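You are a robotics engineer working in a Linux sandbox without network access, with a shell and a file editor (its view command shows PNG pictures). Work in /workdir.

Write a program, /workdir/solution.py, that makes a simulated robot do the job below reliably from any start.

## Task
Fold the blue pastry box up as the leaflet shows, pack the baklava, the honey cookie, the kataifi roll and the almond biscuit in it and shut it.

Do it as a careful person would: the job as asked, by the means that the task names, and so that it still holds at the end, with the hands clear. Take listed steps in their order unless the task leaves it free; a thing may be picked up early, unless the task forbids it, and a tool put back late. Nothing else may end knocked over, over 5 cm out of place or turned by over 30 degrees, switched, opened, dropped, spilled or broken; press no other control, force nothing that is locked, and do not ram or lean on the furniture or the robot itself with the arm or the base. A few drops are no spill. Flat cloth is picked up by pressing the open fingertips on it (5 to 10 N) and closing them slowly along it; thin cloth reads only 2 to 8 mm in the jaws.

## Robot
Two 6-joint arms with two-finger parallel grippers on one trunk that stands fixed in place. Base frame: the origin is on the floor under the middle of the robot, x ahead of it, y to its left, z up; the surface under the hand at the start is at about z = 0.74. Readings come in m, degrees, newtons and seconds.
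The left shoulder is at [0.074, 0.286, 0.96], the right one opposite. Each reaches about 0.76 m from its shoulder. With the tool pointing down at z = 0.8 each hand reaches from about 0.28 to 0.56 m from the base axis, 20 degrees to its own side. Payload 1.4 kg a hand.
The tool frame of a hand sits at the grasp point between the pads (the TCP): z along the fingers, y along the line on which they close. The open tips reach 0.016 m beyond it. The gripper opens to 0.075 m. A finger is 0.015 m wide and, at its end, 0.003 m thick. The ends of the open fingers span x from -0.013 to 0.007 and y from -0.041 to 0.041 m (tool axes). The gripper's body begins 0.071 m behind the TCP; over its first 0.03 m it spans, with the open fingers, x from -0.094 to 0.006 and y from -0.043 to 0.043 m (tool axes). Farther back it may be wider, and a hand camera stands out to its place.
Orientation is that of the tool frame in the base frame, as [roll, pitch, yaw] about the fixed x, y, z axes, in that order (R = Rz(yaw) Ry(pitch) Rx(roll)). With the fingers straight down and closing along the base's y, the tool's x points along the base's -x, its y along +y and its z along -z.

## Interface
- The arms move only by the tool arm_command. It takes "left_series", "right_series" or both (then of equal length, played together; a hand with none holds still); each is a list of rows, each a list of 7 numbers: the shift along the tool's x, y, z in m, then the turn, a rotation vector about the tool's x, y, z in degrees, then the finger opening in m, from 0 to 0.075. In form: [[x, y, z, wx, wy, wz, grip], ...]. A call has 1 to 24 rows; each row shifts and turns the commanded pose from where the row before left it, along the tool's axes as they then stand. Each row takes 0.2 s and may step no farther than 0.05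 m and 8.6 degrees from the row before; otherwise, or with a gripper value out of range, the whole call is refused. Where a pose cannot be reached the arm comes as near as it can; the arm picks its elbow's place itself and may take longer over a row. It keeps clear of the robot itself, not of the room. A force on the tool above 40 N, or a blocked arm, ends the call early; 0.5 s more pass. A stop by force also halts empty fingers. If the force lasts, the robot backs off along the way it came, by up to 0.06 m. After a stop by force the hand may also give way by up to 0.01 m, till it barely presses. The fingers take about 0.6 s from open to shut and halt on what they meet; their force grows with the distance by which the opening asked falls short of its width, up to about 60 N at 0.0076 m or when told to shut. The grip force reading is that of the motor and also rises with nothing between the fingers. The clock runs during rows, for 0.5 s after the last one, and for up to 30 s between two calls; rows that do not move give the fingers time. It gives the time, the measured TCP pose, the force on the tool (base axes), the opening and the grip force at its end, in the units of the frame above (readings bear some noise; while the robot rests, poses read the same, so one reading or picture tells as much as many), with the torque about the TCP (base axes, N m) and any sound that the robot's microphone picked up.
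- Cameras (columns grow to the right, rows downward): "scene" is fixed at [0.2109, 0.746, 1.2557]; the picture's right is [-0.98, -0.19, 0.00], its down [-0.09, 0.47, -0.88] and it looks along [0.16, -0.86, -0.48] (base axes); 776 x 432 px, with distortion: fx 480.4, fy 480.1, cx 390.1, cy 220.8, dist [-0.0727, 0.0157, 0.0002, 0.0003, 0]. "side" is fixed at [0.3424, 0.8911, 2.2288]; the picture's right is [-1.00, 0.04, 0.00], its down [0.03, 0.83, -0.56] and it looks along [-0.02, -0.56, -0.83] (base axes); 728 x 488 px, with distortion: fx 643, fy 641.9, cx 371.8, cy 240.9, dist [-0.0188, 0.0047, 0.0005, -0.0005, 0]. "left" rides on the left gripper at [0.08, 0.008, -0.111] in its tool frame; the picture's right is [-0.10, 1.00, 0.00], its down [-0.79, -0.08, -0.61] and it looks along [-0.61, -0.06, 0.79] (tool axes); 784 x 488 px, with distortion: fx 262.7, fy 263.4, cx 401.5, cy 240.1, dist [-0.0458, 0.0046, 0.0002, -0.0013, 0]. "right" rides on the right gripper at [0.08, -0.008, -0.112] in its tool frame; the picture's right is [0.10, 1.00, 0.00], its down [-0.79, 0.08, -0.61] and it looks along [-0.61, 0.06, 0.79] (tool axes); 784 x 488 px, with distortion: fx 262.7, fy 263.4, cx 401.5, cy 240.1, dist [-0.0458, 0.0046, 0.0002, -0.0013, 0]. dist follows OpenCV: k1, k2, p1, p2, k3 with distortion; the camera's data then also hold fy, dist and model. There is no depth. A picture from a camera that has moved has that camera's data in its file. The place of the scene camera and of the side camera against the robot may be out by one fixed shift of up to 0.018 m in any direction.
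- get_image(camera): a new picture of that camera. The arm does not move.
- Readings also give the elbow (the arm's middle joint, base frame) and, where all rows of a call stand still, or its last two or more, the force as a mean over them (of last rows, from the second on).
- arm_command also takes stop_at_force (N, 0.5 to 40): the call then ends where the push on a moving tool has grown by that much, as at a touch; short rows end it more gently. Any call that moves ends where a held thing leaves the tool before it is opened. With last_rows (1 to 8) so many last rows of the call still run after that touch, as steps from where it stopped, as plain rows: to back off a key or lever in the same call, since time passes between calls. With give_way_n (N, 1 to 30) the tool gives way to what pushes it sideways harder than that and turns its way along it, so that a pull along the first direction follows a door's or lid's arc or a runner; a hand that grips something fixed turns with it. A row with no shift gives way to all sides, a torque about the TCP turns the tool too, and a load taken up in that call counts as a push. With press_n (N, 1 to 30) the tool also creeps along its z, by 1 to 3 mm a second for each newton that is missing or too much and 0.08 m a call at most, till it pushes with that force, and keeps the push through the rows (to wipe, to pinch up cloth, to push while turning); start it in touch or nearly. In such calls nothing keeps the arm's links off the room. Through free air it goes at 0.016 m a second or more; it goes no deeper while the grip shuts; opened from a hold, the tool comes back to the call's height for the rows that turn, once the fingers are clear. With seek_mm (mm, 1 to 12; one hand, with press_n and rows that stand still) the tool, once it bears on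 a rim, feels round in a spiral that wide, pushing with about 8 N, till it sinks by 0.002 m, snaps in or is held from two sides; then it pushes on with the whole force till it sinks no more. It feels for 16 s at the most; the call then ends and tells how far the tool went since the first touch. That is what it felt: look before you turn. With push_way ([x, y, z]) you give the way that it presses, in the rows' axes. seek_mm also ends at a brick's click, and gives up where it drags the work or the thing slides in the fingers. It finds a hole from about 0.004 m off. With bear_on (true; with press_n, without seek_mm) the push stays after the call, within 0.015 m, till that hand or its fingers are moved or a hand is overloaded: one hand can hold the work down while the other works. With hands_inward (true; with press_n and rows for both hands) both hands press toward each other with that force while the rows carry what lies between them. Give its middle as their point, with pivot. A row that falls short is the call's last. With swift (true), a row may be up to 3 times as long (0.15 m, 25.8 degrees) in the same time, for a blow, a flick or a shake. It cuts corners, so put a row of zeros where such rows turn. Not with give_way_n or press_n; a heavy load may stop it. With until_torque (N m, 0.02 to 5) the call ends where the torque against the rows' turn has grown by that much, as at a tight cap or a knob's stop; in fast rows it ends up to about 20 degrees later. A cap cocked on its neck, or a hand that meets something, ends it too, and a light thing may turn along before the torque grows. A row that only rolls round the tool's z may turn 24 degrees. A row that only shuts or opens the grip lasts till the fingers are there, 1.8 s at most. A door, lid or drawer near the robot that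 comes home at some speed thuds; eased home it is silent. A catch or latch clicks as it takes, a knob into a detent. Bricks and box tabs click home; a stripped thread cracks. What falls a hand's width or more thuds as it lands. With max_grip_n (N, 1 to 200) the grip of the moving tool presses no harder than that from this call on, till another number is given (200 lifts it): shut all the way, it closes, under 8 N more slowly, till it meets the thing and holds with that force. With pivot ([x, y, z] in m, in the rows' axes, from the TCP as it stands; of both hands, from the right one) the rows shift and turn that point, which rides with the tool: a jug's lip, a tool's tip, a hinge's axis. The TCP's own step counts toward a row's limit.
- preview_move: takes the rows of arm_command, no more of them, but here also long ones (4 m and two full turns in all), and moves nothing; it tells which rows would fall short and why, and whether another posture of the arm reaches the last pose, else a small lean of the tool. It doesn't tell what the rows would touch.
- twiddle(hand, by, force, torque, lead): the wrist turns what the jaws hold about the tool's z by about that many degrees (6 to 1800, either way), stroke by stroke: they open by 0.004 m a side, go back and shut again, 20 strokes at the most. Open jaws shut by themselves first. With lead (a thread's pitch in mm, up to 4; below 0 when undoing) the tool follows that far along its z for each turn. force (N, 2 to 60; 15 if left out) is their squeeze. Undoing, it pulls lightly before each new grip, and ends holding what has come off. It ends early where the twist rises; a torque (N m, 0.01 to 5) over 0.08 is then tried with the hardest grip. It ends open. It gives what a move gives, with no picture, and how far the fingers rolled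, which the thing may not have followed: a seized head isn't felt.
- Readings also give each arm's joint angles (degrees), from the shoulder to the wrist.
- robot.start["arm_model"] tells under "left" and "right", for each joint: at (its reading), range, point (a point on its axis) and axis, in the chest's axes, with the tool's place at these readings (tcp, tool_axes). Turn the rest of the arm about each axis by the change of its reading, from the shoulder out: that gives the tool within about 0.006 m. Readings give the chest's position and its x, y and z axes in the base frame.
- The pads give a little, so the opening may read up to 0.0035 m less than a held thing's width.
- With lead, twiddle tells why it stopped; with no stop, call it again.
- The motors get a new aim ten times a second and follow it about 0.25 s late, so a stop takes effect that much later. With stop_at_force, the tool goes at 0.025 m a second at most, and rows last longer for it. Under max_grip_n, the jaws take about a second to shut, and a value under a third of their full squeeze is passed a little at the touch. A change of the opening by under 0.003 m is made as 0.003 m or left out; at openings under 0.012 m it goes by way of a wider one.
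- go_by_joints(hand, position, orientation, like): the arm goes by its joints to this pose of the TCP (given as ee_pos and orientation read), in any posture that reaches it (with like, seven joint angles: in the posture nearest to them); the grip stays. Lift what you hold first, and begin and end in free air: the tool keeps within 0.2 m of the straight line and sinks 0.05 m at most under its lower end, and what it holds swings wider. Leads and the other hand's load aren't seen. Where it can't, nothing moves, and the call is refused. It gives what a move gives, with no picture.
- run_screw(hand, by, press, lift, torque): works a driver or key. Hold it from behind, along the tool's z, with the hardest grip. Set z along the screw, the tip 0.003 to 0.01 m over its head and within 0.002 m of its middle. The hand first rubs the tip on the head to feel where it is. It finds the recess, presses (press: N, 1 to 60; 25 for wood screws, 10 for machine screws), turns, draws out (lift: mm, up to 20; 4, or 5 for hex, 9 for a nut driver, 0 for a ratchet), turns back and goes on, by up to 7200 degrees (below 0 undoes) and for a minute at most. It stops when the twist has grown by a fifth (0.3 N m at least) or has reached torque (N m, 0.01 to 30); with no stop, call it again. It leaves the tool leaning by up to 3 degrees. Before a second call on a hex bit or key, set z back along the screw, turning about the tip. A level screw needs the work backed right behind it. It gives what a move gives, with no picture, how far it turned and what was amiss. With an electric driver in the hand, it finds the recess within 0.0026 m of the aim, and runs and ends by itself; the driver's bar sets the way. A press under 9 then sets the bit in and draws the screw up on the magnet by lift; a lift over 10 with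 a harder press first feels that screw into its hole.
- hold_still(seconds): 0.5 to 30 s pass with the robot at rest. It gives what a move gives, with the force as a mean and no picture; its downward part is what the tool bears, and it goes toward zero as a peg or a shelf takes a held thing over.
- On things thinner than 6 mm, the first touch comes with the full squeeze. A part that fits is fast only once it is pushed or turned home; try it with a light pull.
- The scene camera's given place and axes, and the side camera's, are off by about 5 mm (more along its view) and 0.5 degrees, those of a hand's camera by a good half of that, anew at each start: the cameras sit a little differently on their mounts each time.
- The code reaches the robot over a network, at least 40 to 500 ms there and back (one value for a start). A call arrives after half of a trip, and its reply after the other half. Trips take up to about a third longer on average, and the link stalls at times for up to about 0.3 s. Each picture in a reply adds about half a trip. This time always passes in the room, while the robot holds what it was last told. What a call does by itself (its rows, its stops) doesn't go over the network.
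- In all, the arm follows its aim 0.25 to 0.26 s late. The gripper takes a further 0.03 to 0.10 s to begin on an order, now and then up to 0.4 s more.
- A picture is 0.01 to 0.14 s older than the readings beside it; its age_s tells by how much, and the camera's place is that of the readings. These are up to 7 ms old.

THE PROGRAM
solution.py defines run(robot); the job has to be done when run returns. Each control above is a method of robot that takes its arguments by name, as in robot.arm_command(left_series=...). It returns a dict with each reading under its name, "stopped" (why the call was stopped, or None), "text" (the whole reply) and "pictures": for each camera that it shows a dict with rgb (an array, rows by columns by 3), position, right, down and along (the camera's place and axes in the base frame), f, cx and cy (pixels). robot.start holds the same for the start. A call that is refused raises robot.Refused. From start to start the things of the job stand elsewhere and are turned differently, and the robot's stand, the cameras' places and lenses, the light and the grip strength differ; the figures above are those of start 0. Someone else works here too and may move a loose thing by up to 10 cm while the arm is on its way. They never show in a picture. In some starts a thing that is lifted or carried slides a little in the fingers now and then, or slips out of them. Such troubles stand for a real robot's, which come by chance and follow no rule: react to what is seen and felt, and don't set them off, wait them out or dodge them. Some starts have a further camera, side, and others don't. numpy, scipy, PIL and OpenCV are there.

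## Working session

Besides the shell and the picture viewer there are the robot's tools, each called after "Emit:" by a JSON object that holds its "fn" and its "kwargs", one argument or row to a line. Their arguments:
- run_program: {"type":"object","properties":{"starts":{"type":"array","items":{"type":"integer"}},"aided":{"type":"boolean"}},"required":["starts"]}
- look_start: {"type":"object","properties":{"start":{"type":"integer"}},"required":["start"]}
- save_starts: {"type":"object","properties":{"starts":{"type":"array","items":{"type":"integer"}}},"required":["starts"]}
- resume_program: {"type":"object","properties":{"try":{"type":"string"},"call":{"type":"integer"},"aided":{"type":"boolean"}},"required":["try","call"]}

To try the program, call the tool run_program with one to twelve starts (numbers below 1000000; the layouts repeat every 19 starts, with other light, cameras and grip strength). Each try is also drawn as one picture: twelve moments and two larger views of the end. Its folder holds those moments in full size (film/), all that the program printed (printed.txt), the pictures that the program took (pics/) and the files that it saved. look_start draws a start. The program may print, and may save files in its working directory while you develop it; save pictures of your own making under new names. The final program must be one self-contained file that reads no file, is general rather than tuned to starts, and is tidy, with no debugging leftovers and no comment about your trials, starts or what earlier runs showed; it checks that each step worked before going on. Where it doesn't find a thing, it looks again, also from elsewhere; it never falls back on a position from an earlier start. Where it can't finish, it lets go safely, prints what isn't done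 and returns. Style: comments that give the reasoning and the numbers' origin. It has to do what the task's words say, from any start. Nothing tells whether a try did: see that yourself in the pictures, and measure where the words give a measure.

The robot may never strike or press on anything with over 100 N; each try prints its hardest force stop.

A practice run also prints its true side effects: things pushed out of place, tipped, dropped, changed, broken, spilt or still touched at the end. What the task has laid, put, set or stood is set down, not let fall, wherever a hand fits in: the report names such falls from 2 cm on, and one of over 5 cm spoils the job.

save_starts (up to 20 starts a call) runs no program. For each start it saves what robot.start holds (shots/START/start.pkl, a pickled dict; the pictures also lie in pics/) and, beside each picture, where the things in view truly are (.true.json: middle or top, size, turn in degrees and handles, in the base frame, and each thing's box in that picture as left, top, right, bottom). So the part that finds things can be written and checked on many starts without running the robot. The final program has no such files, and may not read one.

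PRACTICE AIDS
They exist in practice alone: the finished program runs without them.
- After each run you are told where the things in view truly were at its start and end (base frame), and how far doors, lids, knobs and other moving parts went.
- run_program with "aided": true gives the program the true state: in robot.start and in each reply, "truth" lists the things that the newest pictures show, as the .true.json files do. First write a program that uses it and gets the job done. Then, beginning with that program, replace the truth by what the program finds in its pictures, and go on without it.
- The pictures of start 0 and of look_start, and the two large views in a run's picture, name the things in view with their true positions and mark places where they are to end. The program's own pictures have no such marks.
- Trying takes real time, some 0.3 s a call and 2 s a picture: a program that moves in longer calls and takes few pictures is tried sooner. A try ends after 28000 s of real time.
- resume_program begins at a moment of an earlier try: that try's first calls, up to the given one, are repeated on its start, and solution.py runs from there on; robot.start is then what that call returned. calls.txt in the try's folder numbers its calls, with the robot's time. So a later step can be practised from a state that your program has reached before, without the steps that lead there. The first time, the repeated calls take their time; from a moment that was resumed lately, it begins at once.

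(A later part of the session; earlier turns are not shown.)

Emit:
{"fn": "resume_program", "kwargs": {
  "try": "068_start18",
  "call": 137,
  "aided": true
}}

```text
start 18: the program ran to its end; ended at 338 s after 24 calls; force stops 0; side effects: none; picture: runs/069_start18/film.png
truly, at the start (base frame, m): blue pastry box middle [0.408, -0.043, 0.741], turned -97.0 degrees; baklava middle [0.404, 0.317, 0.759], turned -5.0 degrees; blue pastry box inside top [0.412, -0.043, 0.742], turned -97.0 degrees; honey cookie middle [0.416, 0.392, 0.759], turned -12.0 degrees; kataifi roll middle [0.54, -0.393, 0.759], turned -2.0 degrees; almond biscuit middle [0.536, -0.318, 0.759], turned 5.0 degrees; blue pastry box right front ear middle [0.316, -0.153, 0.741], turned to -0.0 degrees (shut 90.0, open 0.0); blue pastry box right outer wall middle [0.392, -0.168, 0.741], turned to 0.0 degrees (shut 90.0, open 0.0); blue pastry box front wall middle [0.331, -0.033, 0.741], turned to 0.0 degrees (shut 90.0, open 0.0); blue pastry box right wall top middle [0.388, -0.195, 0.741], turned to 0.0 degrees (shut 90.0, open 0.0); blue pastry box left front ear middle [0.348, 0.088, 0.741], turned to -0.0 degrees (shut 90.0, open 0.0); blue pastry box right inner wall middle [0.385, -0.221, 0.741], turned to 0.0 degrees (shut 90.0, open 0.0); blue pastry box right back ear middle [0.469, -0.173, 0.741], turned to 0.0 degrees (shut 90.0, open 0.0); blue pastry box left outer wall middle [0.424, 0.082, 0.741], turned to 0.0 degrees (shut 90.0, open 0.0); blue pastry box left wall top middle [0.428, 0.109, 0.741], turned to 0.0 degrees (shut 90.0, open 0.0); blue pastry box back wall middle [0.486, -0.053, 0.741], turned to -0.0 degrees (shut 90.0, open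 0.0)
truly, at the end (base frame, m): blue pastry box middle [0.406, -0.041, 0.741], turned -88.0 degrees; baklava middle [0.406, 0.023, 0.756], turned 1.0 degrees; blue pastry box inside top [0.41, -0.04, 0.742], turned -88.0 degrees; honey cookie middle [0.408, -0.019, 0.756], turned 2.0 degrees; kataifi roll middle [0.414, -0.065, 0.756], turned 4.0 degrees; almond biscuit middle [0.411, -0.105, 0.756], turned 2.0 degrees; blue pastry box lid middle [0.486, -0.038, 0.836], turned to -29.2 degrees (shut 90.0, open 0.0); blue pastry box right wall top middle [0.409, -0.139, 0.791], turned to 90.0 degrees (shut 90.0, open 0.0); blue pastry box right lid wing middle [0.474, -0.128, 0.847], turned to 98.5 degrees (shut 90.0, open 0.0); blue pastry box front wall middle [0.352, -0.042, 0.766], turned to 89.6 degrees (shut 90.0, open 0.0); blue pastry box back wall middle [0.46, -0.039, 0.766], turned to 89.3 degrees (shut 90.0, open 0.0); blue pastry box right inner wall middle [0.409, -0.136, 0.766], turned to 89.2 degrees (shut 90.0, open 0.0); blue pastry box right outer wall middle [0.409, -0.142, 0.766], turned to 89.4 degrees (shut 90.0, open 0.0); blue pastry box tuck flap middle [0.501, -0.037, 0.901], turned to 60.9 degrees (shut 90.0, open 0.0); blue pastry box right front ear middle [0.379, -0.14, 0.765], turned to 89.5 degrees (shut 90.0, open 0.0); blue pastry box left lid wing middle [0.468, 0.052, 0.847], turned to 98.1 degrees (shut 90.0, open 0.0)
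truly, parts that move: blue pastry box right front ear turns from 90 (shut) to 0 (open) degrees: -0 at the start, -0 to 89.5 on the way, 89.5 at the end; blue pastry box right outer wall turns from 90 (shut) to 0 (open) degrees: 0 at the start, 0 to 89.5 on the way, 89.4 at the end; blue pastry box front wall turns from 90 (shut) to 0 (open) degrees: 0 at the start, 0 to 89.6 on the way, 89.6 at the end; blue pastry box right wall top turns from 90 (shut) to 0 (open) degrees: 0 at the start, 0 to 90.5 on the way, 90 at the end; blue pastry box left front ear turns from 90 (shut) to 0 (open) degrees: -0 at the start, -0 to 89.5 on the way, 89.5 at the end; blue pastry box right inner wall turns from 90 (shut) to 0 (open) degrees: 0 at the start, 0 to 89.6 on the way, 89.2 at the end; blue pastry box right back ear turns from 90 (shut) to 0 (open) degrees: 0 at the start, 0 to 0 on the way, 0 at the end; blue pastry box left outer wall turns from 90 (shut) to 0 (open) degrees: 0 at the start, 0 to 89.5 on the way, 89.5 at the end
```

```bash
cd /workdir && cat $(ls -d runs/*|tail -1)/log.txt
```

```text
138 up r [199   1 120] e [-1  1  0] F [0 1 1] w50/0 
139 leave l [-199   -1  118] e [ 1 -1 -2] F [-2 -2  0] w50/0 
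140 snap side  
plan baklava 37.01063928726912 35
141 reach l [-359    9   23] e [ 0 -2  0] F [ 0 -2  3] w56/0 
142 grip l [-356    9   21] e [ 2 -2 -2] F [ 0 -2  2] w32/3 
143 carry l [-62   0  18] e [ 0 -2 -1] F [1 1 2] w31/6 
144 drop l [-62   0  96] e [ 0 -2 -4] F [-2 -1 -2] w38/0  box(0.406 -0.040 0.741 y-88 t0)
145 snap side  
baklava [-65.   1.  16.] -0.18691573813227524 0
plan honey cookie 43.29708502464696 35
146 reach l [-432   23   21] e [ 1 -2 -2] F [0 0 1] w55/0 
147 grip l [-433   23   21] e [ 0 -2 -2] F [0 0 2] w40/0 
148 carry l [-22   2  18] e [-1  0 -2] F [1 1 1] w32/5 
149 drop l [-21   2  95] e [ 0  0 -5] F [-1 -1 -1] w39/0 
150 snap side  
honey cookie [-23.   2.  16.] -0.18691573813227524 0
151 away l [-201    2  120] e [-1  2  0] F [2 3 0] w50/0 
plan almond biscuit 45.1678739415108 35
152 reach r [281 118  23] e [0 0 0] F [1 0 1] w55/0 
153 grip r [279 118  21] e [-1  0 -2] F [-1  0  0] w32/7 
154 carry r [62  0 18] e [ 0 -2 -2] F [ 0 -1  2] w32/7 
155 drop r [ 62   2 100] e [1 0 0] F [ 1  1 -1] w38/0  box(0.406 -0.041 0.741 y-88 t0)
156 snap side  
almond biscuit [63.  2. 16.] -0.18691573813227524 0
plan kataifi roll 46.1531534211788 35
157 reach r [355 121  24] e [-1  1  1] F [0 0 2] w55/0 
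158 grip r [355 119  21] e [-1 -1 -2] F [1 1 0] w37/0 
159 carry r [22  4 26] e [1 2 6] F [ 2 -3  6] w26/7 
160 drop r [23  3 98] e [ 2  1 -2] F [ 0 -1 -3] w33/0 
161 snap side  
kataifi roll [23.  6. 16.] 1.8130842618677248 0
KEEP p4 161
```

```bash
cd /workdir/dev && wc -l *.py && cat mk2.sh && cat kin.py core0.py core1.py core2.py run2.py
```

```text
    41 base0.py
    60 base1.py
    20 cal0.py
    52 cal1.py
    23 carve.py
    14 carve2.py
   108 core0.py
    83 core1.py
    42 core2.py
    30 dry.py
    42 dry2.py
    15 e1.py
    27 e10.py
     8 e11.py
    14 e12.py
    18 e13.py
    16 e14.py
    24 e15.py
    25 e16.py
    20 e17.py
    36 e18.py
    27 e19.py
    17 e2.py
    34 e20.py
    17 e21.py
     4 e22.py
    13 e23.py
     6 e24.py
    27 e3.py
    23 e4.py
    15 e5.py
    23 e6.py
    24 e7.py
    19 e8.py
    26 e9.py
    68 fit0.py
    50 fit1.py
    22 fr1.py
    81 geo.py
    14 k0.py
    40 kin.py
     9 lag0.py
    17 mkcal.py
    19 o1.py
    17 o2.py
    23 opt.py
    12 pics.py
   173 prim.py
    17 pv.py
    26 r3.py
    17 reach.py
    24 run18.py
     6 run2.py
     8 sheet.py
    11 top.py
    22 vis0.py
    10 zoom.py
  1679 total
#!/bin/bash
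cd /workdir/dev; cat kin.py core0.py core1.py core2.py run2.py prim.py "$@" | grep -v -E '^from (kin|core0|core1|core2|vis0|vis1|model|rig|geo) import' > ../solution.py; python3 -m py_compile ../solution.py
import numpy as np, cv2, pickle, time
from scipy.spatial.transform import Rotation as Rot
np.set_printoptions(precision=4,suppress=True,linewidth=200)
def rodr(w):
    return cv2.Rodrigues(np.asarray(w,float))[0]
def rvec(R):
    return Rot.from_matrix(R).as_rotvec()
def rot(axis,deg):
    a={'x':[1,0,0],'y':[0,1,0],'z':[0,0,1]}[axis] if isinstance(axis,str) else axis
    return rodr(np.radians(deg)*np.array(a,float)/np.linalg.norm(a))
DOWN=np.diag([-1.,1,-1])
J6=[0,1,3,4,5,6]
class Kin:
    def __init__(s,start,h):
        m=start['arm_model'][h]; c=np.array(start['chest position'])
        s.q0=np.radians(np.array(m['at'])[J6]); s.lim=np.radians(np.array(m['range'])[J6])
        s.pt=np.array(m['point'])[J6]+c; s.ax=np.array(m['axis'])[J6]; s.ax/=np.linalg.norm(s.ax,axis=1)[:,None]
        s.p0=np.array(m['tcp'])+c; u,_,v=np.linalg.svd(np.array(m['tool_axes']).T); s.R0=u@v
    def fk(s,q,full=False):
        R=np.eye(3); t=np.zeros(3); P=[];A=[]
        for i in range(6):
            P.append(R@s.pt[i]+t);A.append(R@s.ax[i])
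            Ri=rodr(s.ax[i]*(q[i]-s.q0[i]))
            t=t+R@(s.pt[i]-Ri@s.pt[i]); R=R@Ri
        p=R@s.p0+t
        if full: return p,R@s.R0,np.array(P),np.array(A)
        return p,R@s.R0
    def jac(s,q):
        p,R,P,A=s.fk(q,True)
        return p,R,np.vstack([np.cross(A,p-P).T,A.T])
    def ik(s,p,R,q,it=30):
        q=np.array(q,float)
        for _ in range(it):
            pc,Rc,J=s.jac(q); e=np.r_[p-pc,0.2*rvec(R@Rc.T)]; J[3:]*=0.2
            if np.linalg.norm(e)<2e-5: break
            dq=np.linalg.solve(J.T@J+1e-5*np.eye(6),J.T@e)
            q=q+dq*min(1,0.4/max(1e-9,abs(dq).max()))
        return q,np.linalg.norm(e)
    def margin(s,q):
        return np.degrees(np.minimum(q-s.lim[:,0],s.lim[:,1]-q))
from kin import *
HANDS=('left','right')
def tool(yaw=0,pitch=0,roll=0):
    return rot('z',yaw)@rot('y',-pitch)@rot('x',roll)@DOWN
PRIOR=np.array([0.03,0.04,0.04,0.06,0.05,0.04]+[0.012]*6+[0.003]*3+[0.005]*3+[0.001,0.001,0.001,0.004,0.004,0.004]+[0.002]*6)
FLEX=np.array([0,0.002,0.0015,0.012,0.013,0.01])
PLAY=np.array([0.003,0.0005,0.0005,0.001,0.001,0.001])
LAG=np.radians([0.22,0.7,0.45,0.45,0.38,0.36])
MOUNT={'left':(np.array([0.08,0.0076,-0.111]),np.array([[-0.0976,0.9952,0],[-0.7868,-0.0772,-0.6123],[-0.6093,-0.0598,0.7906]]).T),
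       'right':(np.array([0.08,-0.0076,-0.1119]),np.array([[0.0976,0.9952,0],[-0.7871,0.0772,-0.612],[-0.6091,0.0597,0.7908]]).T)}
class Arm:
    def __init__(s,start,h):
        s.h=h; s.kin=Kin(start,h); s.par=np.zeros(len(PRIOR)); s.dir=np.zeros(6)
    def weight(s,q):
        p,R,P,A=s.kin.fk(q,True)
        coms=np.array([(P[1]+P[2])/2,(P[2]+P[3])/2,(P[3]+P[4])/2,P[5],p+R@[-0.04,0,-0.1]]); m=np.array([1.24,0.85,0.46,0.35,0.55])*9.81
        tau=np.zeros(6)
        for j in range(1,6):
            r=m[j-1:]@(coms[j-1:]-P[j]); tau[j]=A[j,1]*r[0]-A[j,0]*r[1]
        return tau
    def true_fk(s,q,d=None):
        d=s.dir if d is None else d; x=s.par
        p,R=s.kin.fk(q+x[:6]+(FLEX+x[18:24])*s.weight(q)-(PLAY+x[24:30])*d)
        B=rodr(x[9:12]); o=s.kin.pt[0]
        return o+x[6:9]+B@(p-o),B@R
    def camera(s,p,R):
        t,M=MOUNT[s.h]
        return p+R@(t+s.par[12:15]),R@rodr(s.par[15:18])@M
    def true_ik(s,p,R,q,d=None):
        for _ in range(30):
            pc,Rc=s.true_fk(q,d); J=s.kin.jac(q)[2]; e=np.r_[p-pc,0.2*rvec(R@Rc.T)]; J[3:]*=0.2
            if np.linalg.norm(e)<5e-5: break
            dq=np.linalg.solve(J.T@J+1e-5*np.eye(6),J.T@e)
            q=q+dq*min(1,0.4/max(1e-9,abs(dq).max()))
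        return q,np.linalg.norm(e)
TIP=np.array([-0.002,0,0.016])
class Rig:
    def __init__(s,robot):
        s.r=robot; s.last=robot.start; s.log=[]; s.f=open('log.txt','w'); s.truth={}; s.n=0
        st=robot.start if 'arm_model' in robot.start else pickle.load(open('/workdir/shots/0/start.pkl','rb'))
        s.arm={h:Arm(st,h) for h in HANDS}
        for h,a in s.arm.items():
            a.cmd=s.meas(h); a.q=s.q(h); a.qd=a.q.copy(); a.grip=min(0.075,max(0,s.last[h+'_gripper_width'])); a.lead=np.zeros(6)
    def calibrated(s,par):
        for h,a in s.arm.items():
            a.par=par[h]; a.aim=a.true_fk(a.q)
    def say(s,*a): print(*a,file=s.f,flush=True)
    def meas(s,h):
        return np.array(s.last[h+'_ee_pos']),Rot.from_euler('xyz',s.last[h+'_orientation'],degrees=True).as_matrix()
    def q(s,h):
        q=np.radians(np.array(s.last[h+'_joint angles'])[J6]); p,R,J=s.arm[h].kin.jac(q)
        return q+np.linalg.solve(J[:3].T@J[:3]/1e-4**2+np.eye(6)/6e-4**2,J[:3].T@(np.array(s.last[h+'_ee_pos'])-p)/1e-4**2)
    def pose(s,h): return s.arm[h].true_fk(s.arm[h].q)
    def line(s,h,p,R=None,g=None,at=TIP,step=0.03,turn=6,n=None,start=None):
        a=s.arm[h]; p0,R0,g0=start or (*a.aim,a.grip); R=R0 if R is None else R; g=g0 if g is None else g
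        at=np.array(at); a0=p0+R0@at; p=np.array(p,float); rv=rvec(R@R0.T)
        n=n or max(1,int(np.ceil(max(np.linalg.norm(p-a0)/step,np.linalg.norm(p-R@at-p0)/step,np.degrees(np.linalg.norm(rv))/turn))))
        out=[]
        for t in np.arange(1,n+1)/n:
            Rt=rodr(rv*t)@R0; out.append((a0+(p-a0)*t-Rt@at,Rt,g0+(g-g0)*t))
        return out
    def play(s,paths,comp=1.0,tag='',**kw):
        n=max(len(p) for p in paths.values()); rows={}
        for h,path in paths.items():
            a=s.arm[h]; rows[h]=[]; qd=a.qd; qs=[]
            for p,R,g in path:
                qd,e=a.true_ik(p,R,qd)
                if e>1e-3 or a.kin.margin(qd).min()<1.2:
                    s.say('UNREACHABLE',tag,h,p,np.degrees(qd),e); raise RuntimeError('unreachable '+tag)
                qs.append(qd)
            for (p,R,g),qd in zip(path,qs):
                a.lead=np.clip(a.lead+8*(qd-a.qd),-LAG,LAG); a.qd=qd
                pc,Rc=a.kin.fk(qd+a.lead*comp); p0,R0=a.cmd
                rows[h].append([*map(float,R0.T@(pc-p0)),*map(float,np.degrees(rvec(R0.T@Rc))),float(np.clip(g,0,0.075))]); a.cmd=(pc,Rc)
            a.aim=path[-1][:2]; a.grip=path[-1][2]
            rows[h]+=[[0]*6+[rows[h][-1][6]]]*(n-len(path))
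        for i in range(0,n,24):
            s.got(s.r.arm_command(**{h+'_series':r[i:i+24] for h,r in rows.items()},**kw))
            if s.last['stopped'] or 'out of reach' in s.last['text']:
                s.say('STOP',s.last['stopped'],[l for l in s.last['text'].split('\n') if 'reach' in l]); break
        for h in paths: s.show(h,tag)
    def got(s,r):
        s.last=r; s.n+=1
        s.log.append(('move','',{k:v for k,v in r.items() if k not in('pictures',)},{h:(a.cmd,a.qd,a.lead) for h,a in s.arm.items()}))
        for h,a in s.arm.items():
            q=s.q(h); a.dir=np.clip(a.dir+(q-a.q)/0.004,-1,1); a.q=q
    def go(s,h,p,R=None,g=None,at=TIP,step=0.03,turn=6,n=None,tag='',**kw):
        s.play({h:s.line(h,p,R,g,at,step,turn,n)},tag=tag,**kw)
    def show(s,h,tag=''):
        p,R=s.pose(h); pc,Rc=s.arm[h].aim; b,Rb=getattr(s,'box',(np.zeros(3),np.eye(3)))
        snd=[l for l in s.last['text'].split('\n') if 'sound' in l or 'heard' in l or 'click' in l]
        s.say(s.n,tag,h[0],'tip',np.round(Rb.T@(p+R@TIP-b)*1e3,1),'err',np.round(Rb.T@(p+R@TIP-pc-Rc@TIP)*1e3,1),'F',np.round(Rb.T@s.last[h+'_contact_force']).astype(int),'w',s.last[h+'_gripper_width'],s.angles(),*snd)
    def angles(s,r=None):
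        r=r or s.last; out=''
        for t in r.get('truth') or []:
            s.truth[t['name']]=t
            if 'now' in t and abs(t['now'])>0.5 and 'blue' in t['name']: out+=' %s=%.0f'%(''.join(w[0] for w in t['name'].split()[3:]),t['now'])
            if t['name']=='blue pastry box': out+=' box(%.3f %.3f %.3f y%.0f t%.0f)'%(*t['centre'],t['yaw'],t['tilt'])
        return out
    def snap(s,*cams,tag=''):
        for c in cams:
            r=s.r.get_image(camera=c); s.n+=1
            s.log.append((tag,c,r,s.last,{h:(s.pose(h),a.camera(*s.pose(h)),a.q,a.dir) for h,a in s.arm.items()}))
            s.say(s.n,'snap',c,tag,s.angles(r))
        return r
    def save(s): pickle.dump(s.log,open('log.pkl','wb'))
    def B(s,u,v,z): return s.box[0]+s.box[1]@np.array([u,v,z])
    def T(s,yaw=0,pitch=0,roll=0): return s.box[1]@rot('z',90)@tool(yaw,pitch,roll)
from core0 import *
STIFF=np.array([80,80,80,10,10,10.])
def tip_point(R):
    """lowest point of the finger's end (rounded corners) in the tool's x-z plane"""
    dn=R.T@[0,0,-1.]; e=np.array([dn[0],0,dn[2]]); e/=np.linalg.norm(e)
    return np.array([0.0015+np.clip(e[0]*0.02,-0.003,0.003),0,0.014])+0.002*e
class Stop(RuntimeError): pass
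class W:
    """waypoint: finger point p, orientation R, opening g, finger sg (-1,0,1), force F exerted there"""
    def __init__(s,p,R,g,sg=0,F=(0,0,0),off=None):
        s.p=np.array(p,float); s.R=R; s.g=g; s.sg=sg; s.F=np.array(F,float); s.off=None if off is None else np.array(off,float)
    def at(s): return (tip_point(s.R) if s.off is None else s.off)+[0,s.sg*s.g/2,0]
    def tcp(s): return s.p-s.R@s.at()
    def but(s,**k):
        return W(**{**dict(p=s.p,R=s.R,g=s.g,sg=s.sg,F=s.F,off=s.off),**{a:b for a,b in k.items() if b is not None}})
    def seen_as(s,o):
        w=s.but(sg=o.sg); w.off=o.off; w.p=s.tcp()+s.R@w.at(); return w
def between(a,b,step=0.03,turn=6,n=None,df=4):
    a=a.seen_as(b); rv=rvec(b.R@a.R.T)
    n=n or max(1,int(np.ceil(max(np.linalg.norm(b.p-a.p)/step,np.linalg.norm(b.tcp()-a.tcp())/step,np.degrees(np.linalg.norm(rv))/turn,np.linalg.norm(b.F-a.F)/df)-1e-6)))
    return [b.but(p=a.p+(b.p-a.p)*t,R=rodr(rv*t)@a.R,g=a.g+(b.g-a.g)*t,F=a.F+(b.F-a.F)*t) for t in np.arange(1,n+1)/n]
class Rig1(Rig):
    def calibrated(s,par):
        for h,a in s.arm.items():
            a.par=par[h]; a.w=W(*a.true_fk(a.q),a.grip,off=(0,0,0))
    def path(s,h,ws,**k):
        out=[]; w=s.arm[h].w
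        for x in ws: out+=between(w,x,**k); w=x
        return out
    def play(s,paths,comp=1.0,tag='',**kw):
        n=max(len(p) for p in paths.values()); rows={}; qs={}
        for h,path in paths.items():
            a=s.arm[h]; qd=a.qd; qs[h]=[]
            for w in path:
                qd,e=a.true_ik(w.tcp(),w.R,qd)
                if e>1e-3 or a.kin.margin(qd).min()<1.2:
                    s.say('UNREACHABLE',tag,h,w.p,np.degrees(qd),e); raise RuntimeError('unreachable '+tag)
                qs[h].append(qd)
        cmds={}
        for h,path in paths.items():
            a=s.arm[h]; cmds[h]=[(*a.cmd,a.w.g)]
            for w,qd in zip(path,qs[h]):
                a.lead=np.clip(a.lead+8*(qd-a.qd),-LAG,LAG); a.qd=qd
                J=a.kin.jac(qd)[2]; tau=J.T@np.r_[w.F,np.cross(w.R@w.at(),w.F)]
                cmds[h].append((*a.kin.fk(qd+a.lead*comp+tau*(1/STIFF+FLEX)),w.g))
            a.w=path[-1]; a.cmd=cmds[h][-1][:2]; cmds[h]+=[cmds[h][-1]]*(n-len(path)); rows[h]=[]
        for i in range(n):
            st={h:(c[i][1].T@(c[i+1][0]-c[i][0]),rvec(c[i][1].T@c[i+1][1])) for h,c in cmds.items()}
            m=int(max(max(np.linalg.norm(dp)/0.049,np.linalg.norm(rv)/np.radians(8.5)) for dp,rv in st.values()))+1
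            for h,(dp,rv) in st.items():
                g0,g1=cmds[h][i][2],cmds[h][i+1][2]
                rows[h]+=[[*map(float,rodr(-rv*j/m)@dp/m),*map(float,np.degrees(rv/m)),float(np.clip(g0+(g1-g0)*(j+1)/m,0,0.075))] for j in range(m)]
        n=len(rows[h])
        for i in range(0,n,24):
            s.got(s.r.arm_command(**{h+'_series':r[i:i+24] for h,r in rows.items()},**kw))
            if s.last['stopped'] or 'out of reach' in s.last['text']:
                s.say('STOP',s.last['stopped'],[l for l in s.last['text'].split('\n') if 'reach' in l])
                if not s.last['stopped']: raise RuntimeError('stopped '+tag)
                for h in paths:
                    a=s.arm[h]; a.cmd=s.meas(h); a.qd=a.q.copy(); a.lead*=0; a.w=W(*a.true_fk(a.q),min(0.075,max(0,s.last[h+'_gripper_width'])),off=(0,0,0))
                raise Stop(tag)
        for h in paths: s.show(h,tag)
    def go(s,h,p=None,R=None,g=None,sg=None,F=None,off=None,tag='',step=0.03,turn=6,n=None,**kw):
        w=s.arm[h].w; w=w.seen_as(W(w.p,w.R,w.g,w.sg if sg is None else sg,off=off))
        s.play({h:s.path(h,[w.but(p=p,R=R,g=g,F=None if F is None else s.box[1]@np.array(F,float))],step=step,turn=turn,n=n)},tag=tag,**kw)
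    def run(s,h,ws,tag='',step=0.03,turn=6,**kw): s.play({h:s.path(h,ws,step=step,turn=turn)},tag=tag,**kw)
    def show(s,h,tag=''):
        p,R=s.pose(h); w=s.arm[h].w; b,Rb=s.box; x=p+R@w.at()
        snd=[l for l in s.last['text'].split('\n') if 'sound' in l or 'heard' in l or 'click' in l]
        s.say(s.n,tag,h[0],np.round(Rb.T@(x-b)*1e3).astype(int),'e',np.round(Rb.T@(x-w.p)*1e3).astype(int),'F',np.round(Rb.T@s.last[h+'_contact_force']).astype(int),'w%.0f/%.0f'%(s.last[h+'_gripper_width']*1e3,s.last[h+'_gripper_force']),s.angles(),*snd)
    def W(s,uvz,ypr,g,sg=0,F=(0,0,0),off=None): return W(s.B(*uvz),s.T(*ypr),g,sg,s.box[1]@np.array(F,float),off)
    def angles(s,r=None):
        r=r or s.last; out=''
        for t in r.get('truth') or []:
            s.truth[t['name']]=t
            if t['name'].endswith('left back ear') and not any(x['name'].endswith('back wall') for x in r['truth']):
                bx=([x for x in r['truth'] if x['name']=='blue pastry box'] or [s.truth.get('blue pastry box')])[0]; e=rot('z',bx['yaw']).T@(np.array(t['centre'])-bx['centre']+[0,0,0.0008]); bw=np.degrees(np.arctan2(e[2]-0.0008,e[1]-0.0535)-np.arctan(np.sin(np.radians(t['now']))*0.98)); out+=' ~bw=%.0f'%bw if abs(bw-getattr(s,'bw',0))>3 else ''; s.bw=bw
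            if 'now' in t and abs(t['now']-s.__dict__.setdefault('shown',{}).get(t['name'],0))>1.5 and 'blue' in t['name']: s.shown[t['name']]=t['now']; out+=' %s=%.0f'%(''.join(w[0] for w in t['name'].split()[3:]),t['now'])
            if t['name']=='blue pastry box':
                k=(*t['centre'],t['yaw'],t['tilt'])
                if k!=getattr(s,'lastbox',0): out+=' box(%.3f %.3f %.3f y%.0f t%.0f)'%k
                s.lastbox=k
        return out
from core1 import *
import os,glob
SIDE={1:'right',-1:'left'}
MIR=np.diag([-1.,1,1]); FLIP=np.diag([1.,-1,1])
def T0(yaw=0,pitch=0,roll=0): return rot('z',90)@tool(yaw,pitch,roll)
def cs(a): return np.cos(np.radians(a)),np.sin(np.radians(a))
def steps(a,b,d): return np.linspace(a,b,int(abs(b-a)/d+0.999)+1)[1:]
DRY=False
class Rig2(Rig1):
    ang={}
    def way(s,side,uvz,ypr,g=0,sg=0,F=(0,0,0),off=None,n=1,ang=None):
        R=T0(*ypr) if len(np.shape(ypr))==1 else ypr; p=np.array(uvz,float); F=np.array(F,float)
        if side<0: R=MIR@R@FLIP; p=MIR@p; F=MIR@F; sg=-sg
        w=W(s.B(*p),s.box[1]@R,g,sg,s.box[1]@F,off); w.n=n; w.ang=ang; return w
    def path(s,h,ws,step=0.045,turn=8):
        out=[]; w=s.arm[h].w
        for x in ws:
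            seg=between(w,x,step,turn)
            if len(seg)<getattr(x,'n',1): seg=between(w,x,n=x.n)
            seg[-1].ang=getattr(x,'ang',None); out+=seg; w=x
        return out
    def move(s,*a,tag='',**kw):
        s.play({SIDE[k]:s.path(SIDE[k],ws) for k,ws in zip(a[::2],a[1::2])},tag=tag,**kw)
    def wait(s,t): s.got(s.r.hold_still(seconds=t))
    def here(s,side,d=(0,0,0),F=(0,0,0),g=None,n=1):
        w=s.arm[SIDE[side]].w; m=MIR if side<0 else np.eye(3)
        w=w.but(p=w.p+s.box[1]@m@np.array(d,float),F=s.box[1]@m@np.array(F,float),g=g); w.n=n; return w
    def keep(s,name):
        s.say('KEEP',name,s.n)
        pickle.dump(({k:v for k,v in s.__dict__.items() if k not in('r','f','log','last','arm')},{h:{k:v for k,v in a.__dict__.items() if k not in('kin','w')}|{'w':a.w.__dict__} for h,a in s.arm.items()}),open('ck_%s.pkl'%name,'wb'))
    def restore(s,run,name):
        if DRY: print('resume',run,'call',pickle.load(open(glob.glob('/workdir/runs/%s*'%run)[0]+'/ck_%s.pkl'%name,'rb'))[0]['n'])
        D,A=pickle.load(open(glob.glob('/workdir/runs/%s*'%run)[0]+'/ck_%s.pkl'%name,'rb')); s.__dict__.update(D)
        for h,a in A.items():
            w=W.__new__(W); w.__dict__.update(a.pop('w')); s.arm[h].__dict__.update(a); s.arm[h].w=w
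def where(d,cam='side'):
    r=d.snap(cam); t=[t for t in r['truth'] if t['name']=='blue pastry box'][0]; a=np.radians(t['yaw']); num=den=0
    for x in r['truth']:
        if 'axis' in x and x['name'].endswith(('outer wall','front wall','back wall')) and 'blue' in x['name']:
            k=x['name'][16:]; r0=np.array({'left outer wall':(-0.1005,0),'right outer wall':(0.1005,0),'front wall':(0,-0.0535),'back wall':(0,0.0535)}[k])
            r0=rot('z',t['yaw'])[:2,:2]@r0; e=np.array(x['pivot'][:2])-t['centre'][:2]-r0; num+=r0[0]*e[1]-r0[1]*e[0]; den+=r0@r0
    d.box=(np.r_[t['centre'][:2],0.74],rot('z',np.degrees(a+num/(den+0.01))))
def run(robot):
    d=Rig2(robot); d.calibrated(pickle.load(open('/workdir/dev/par18.pkl','rb')))
    d.box=(np.array([0.408,-0.043,0.74]),rot('z',-97)); d.ang={}
    try: body(d)
    except RuntimeError as e: print(e)
    finally: d.save()
```

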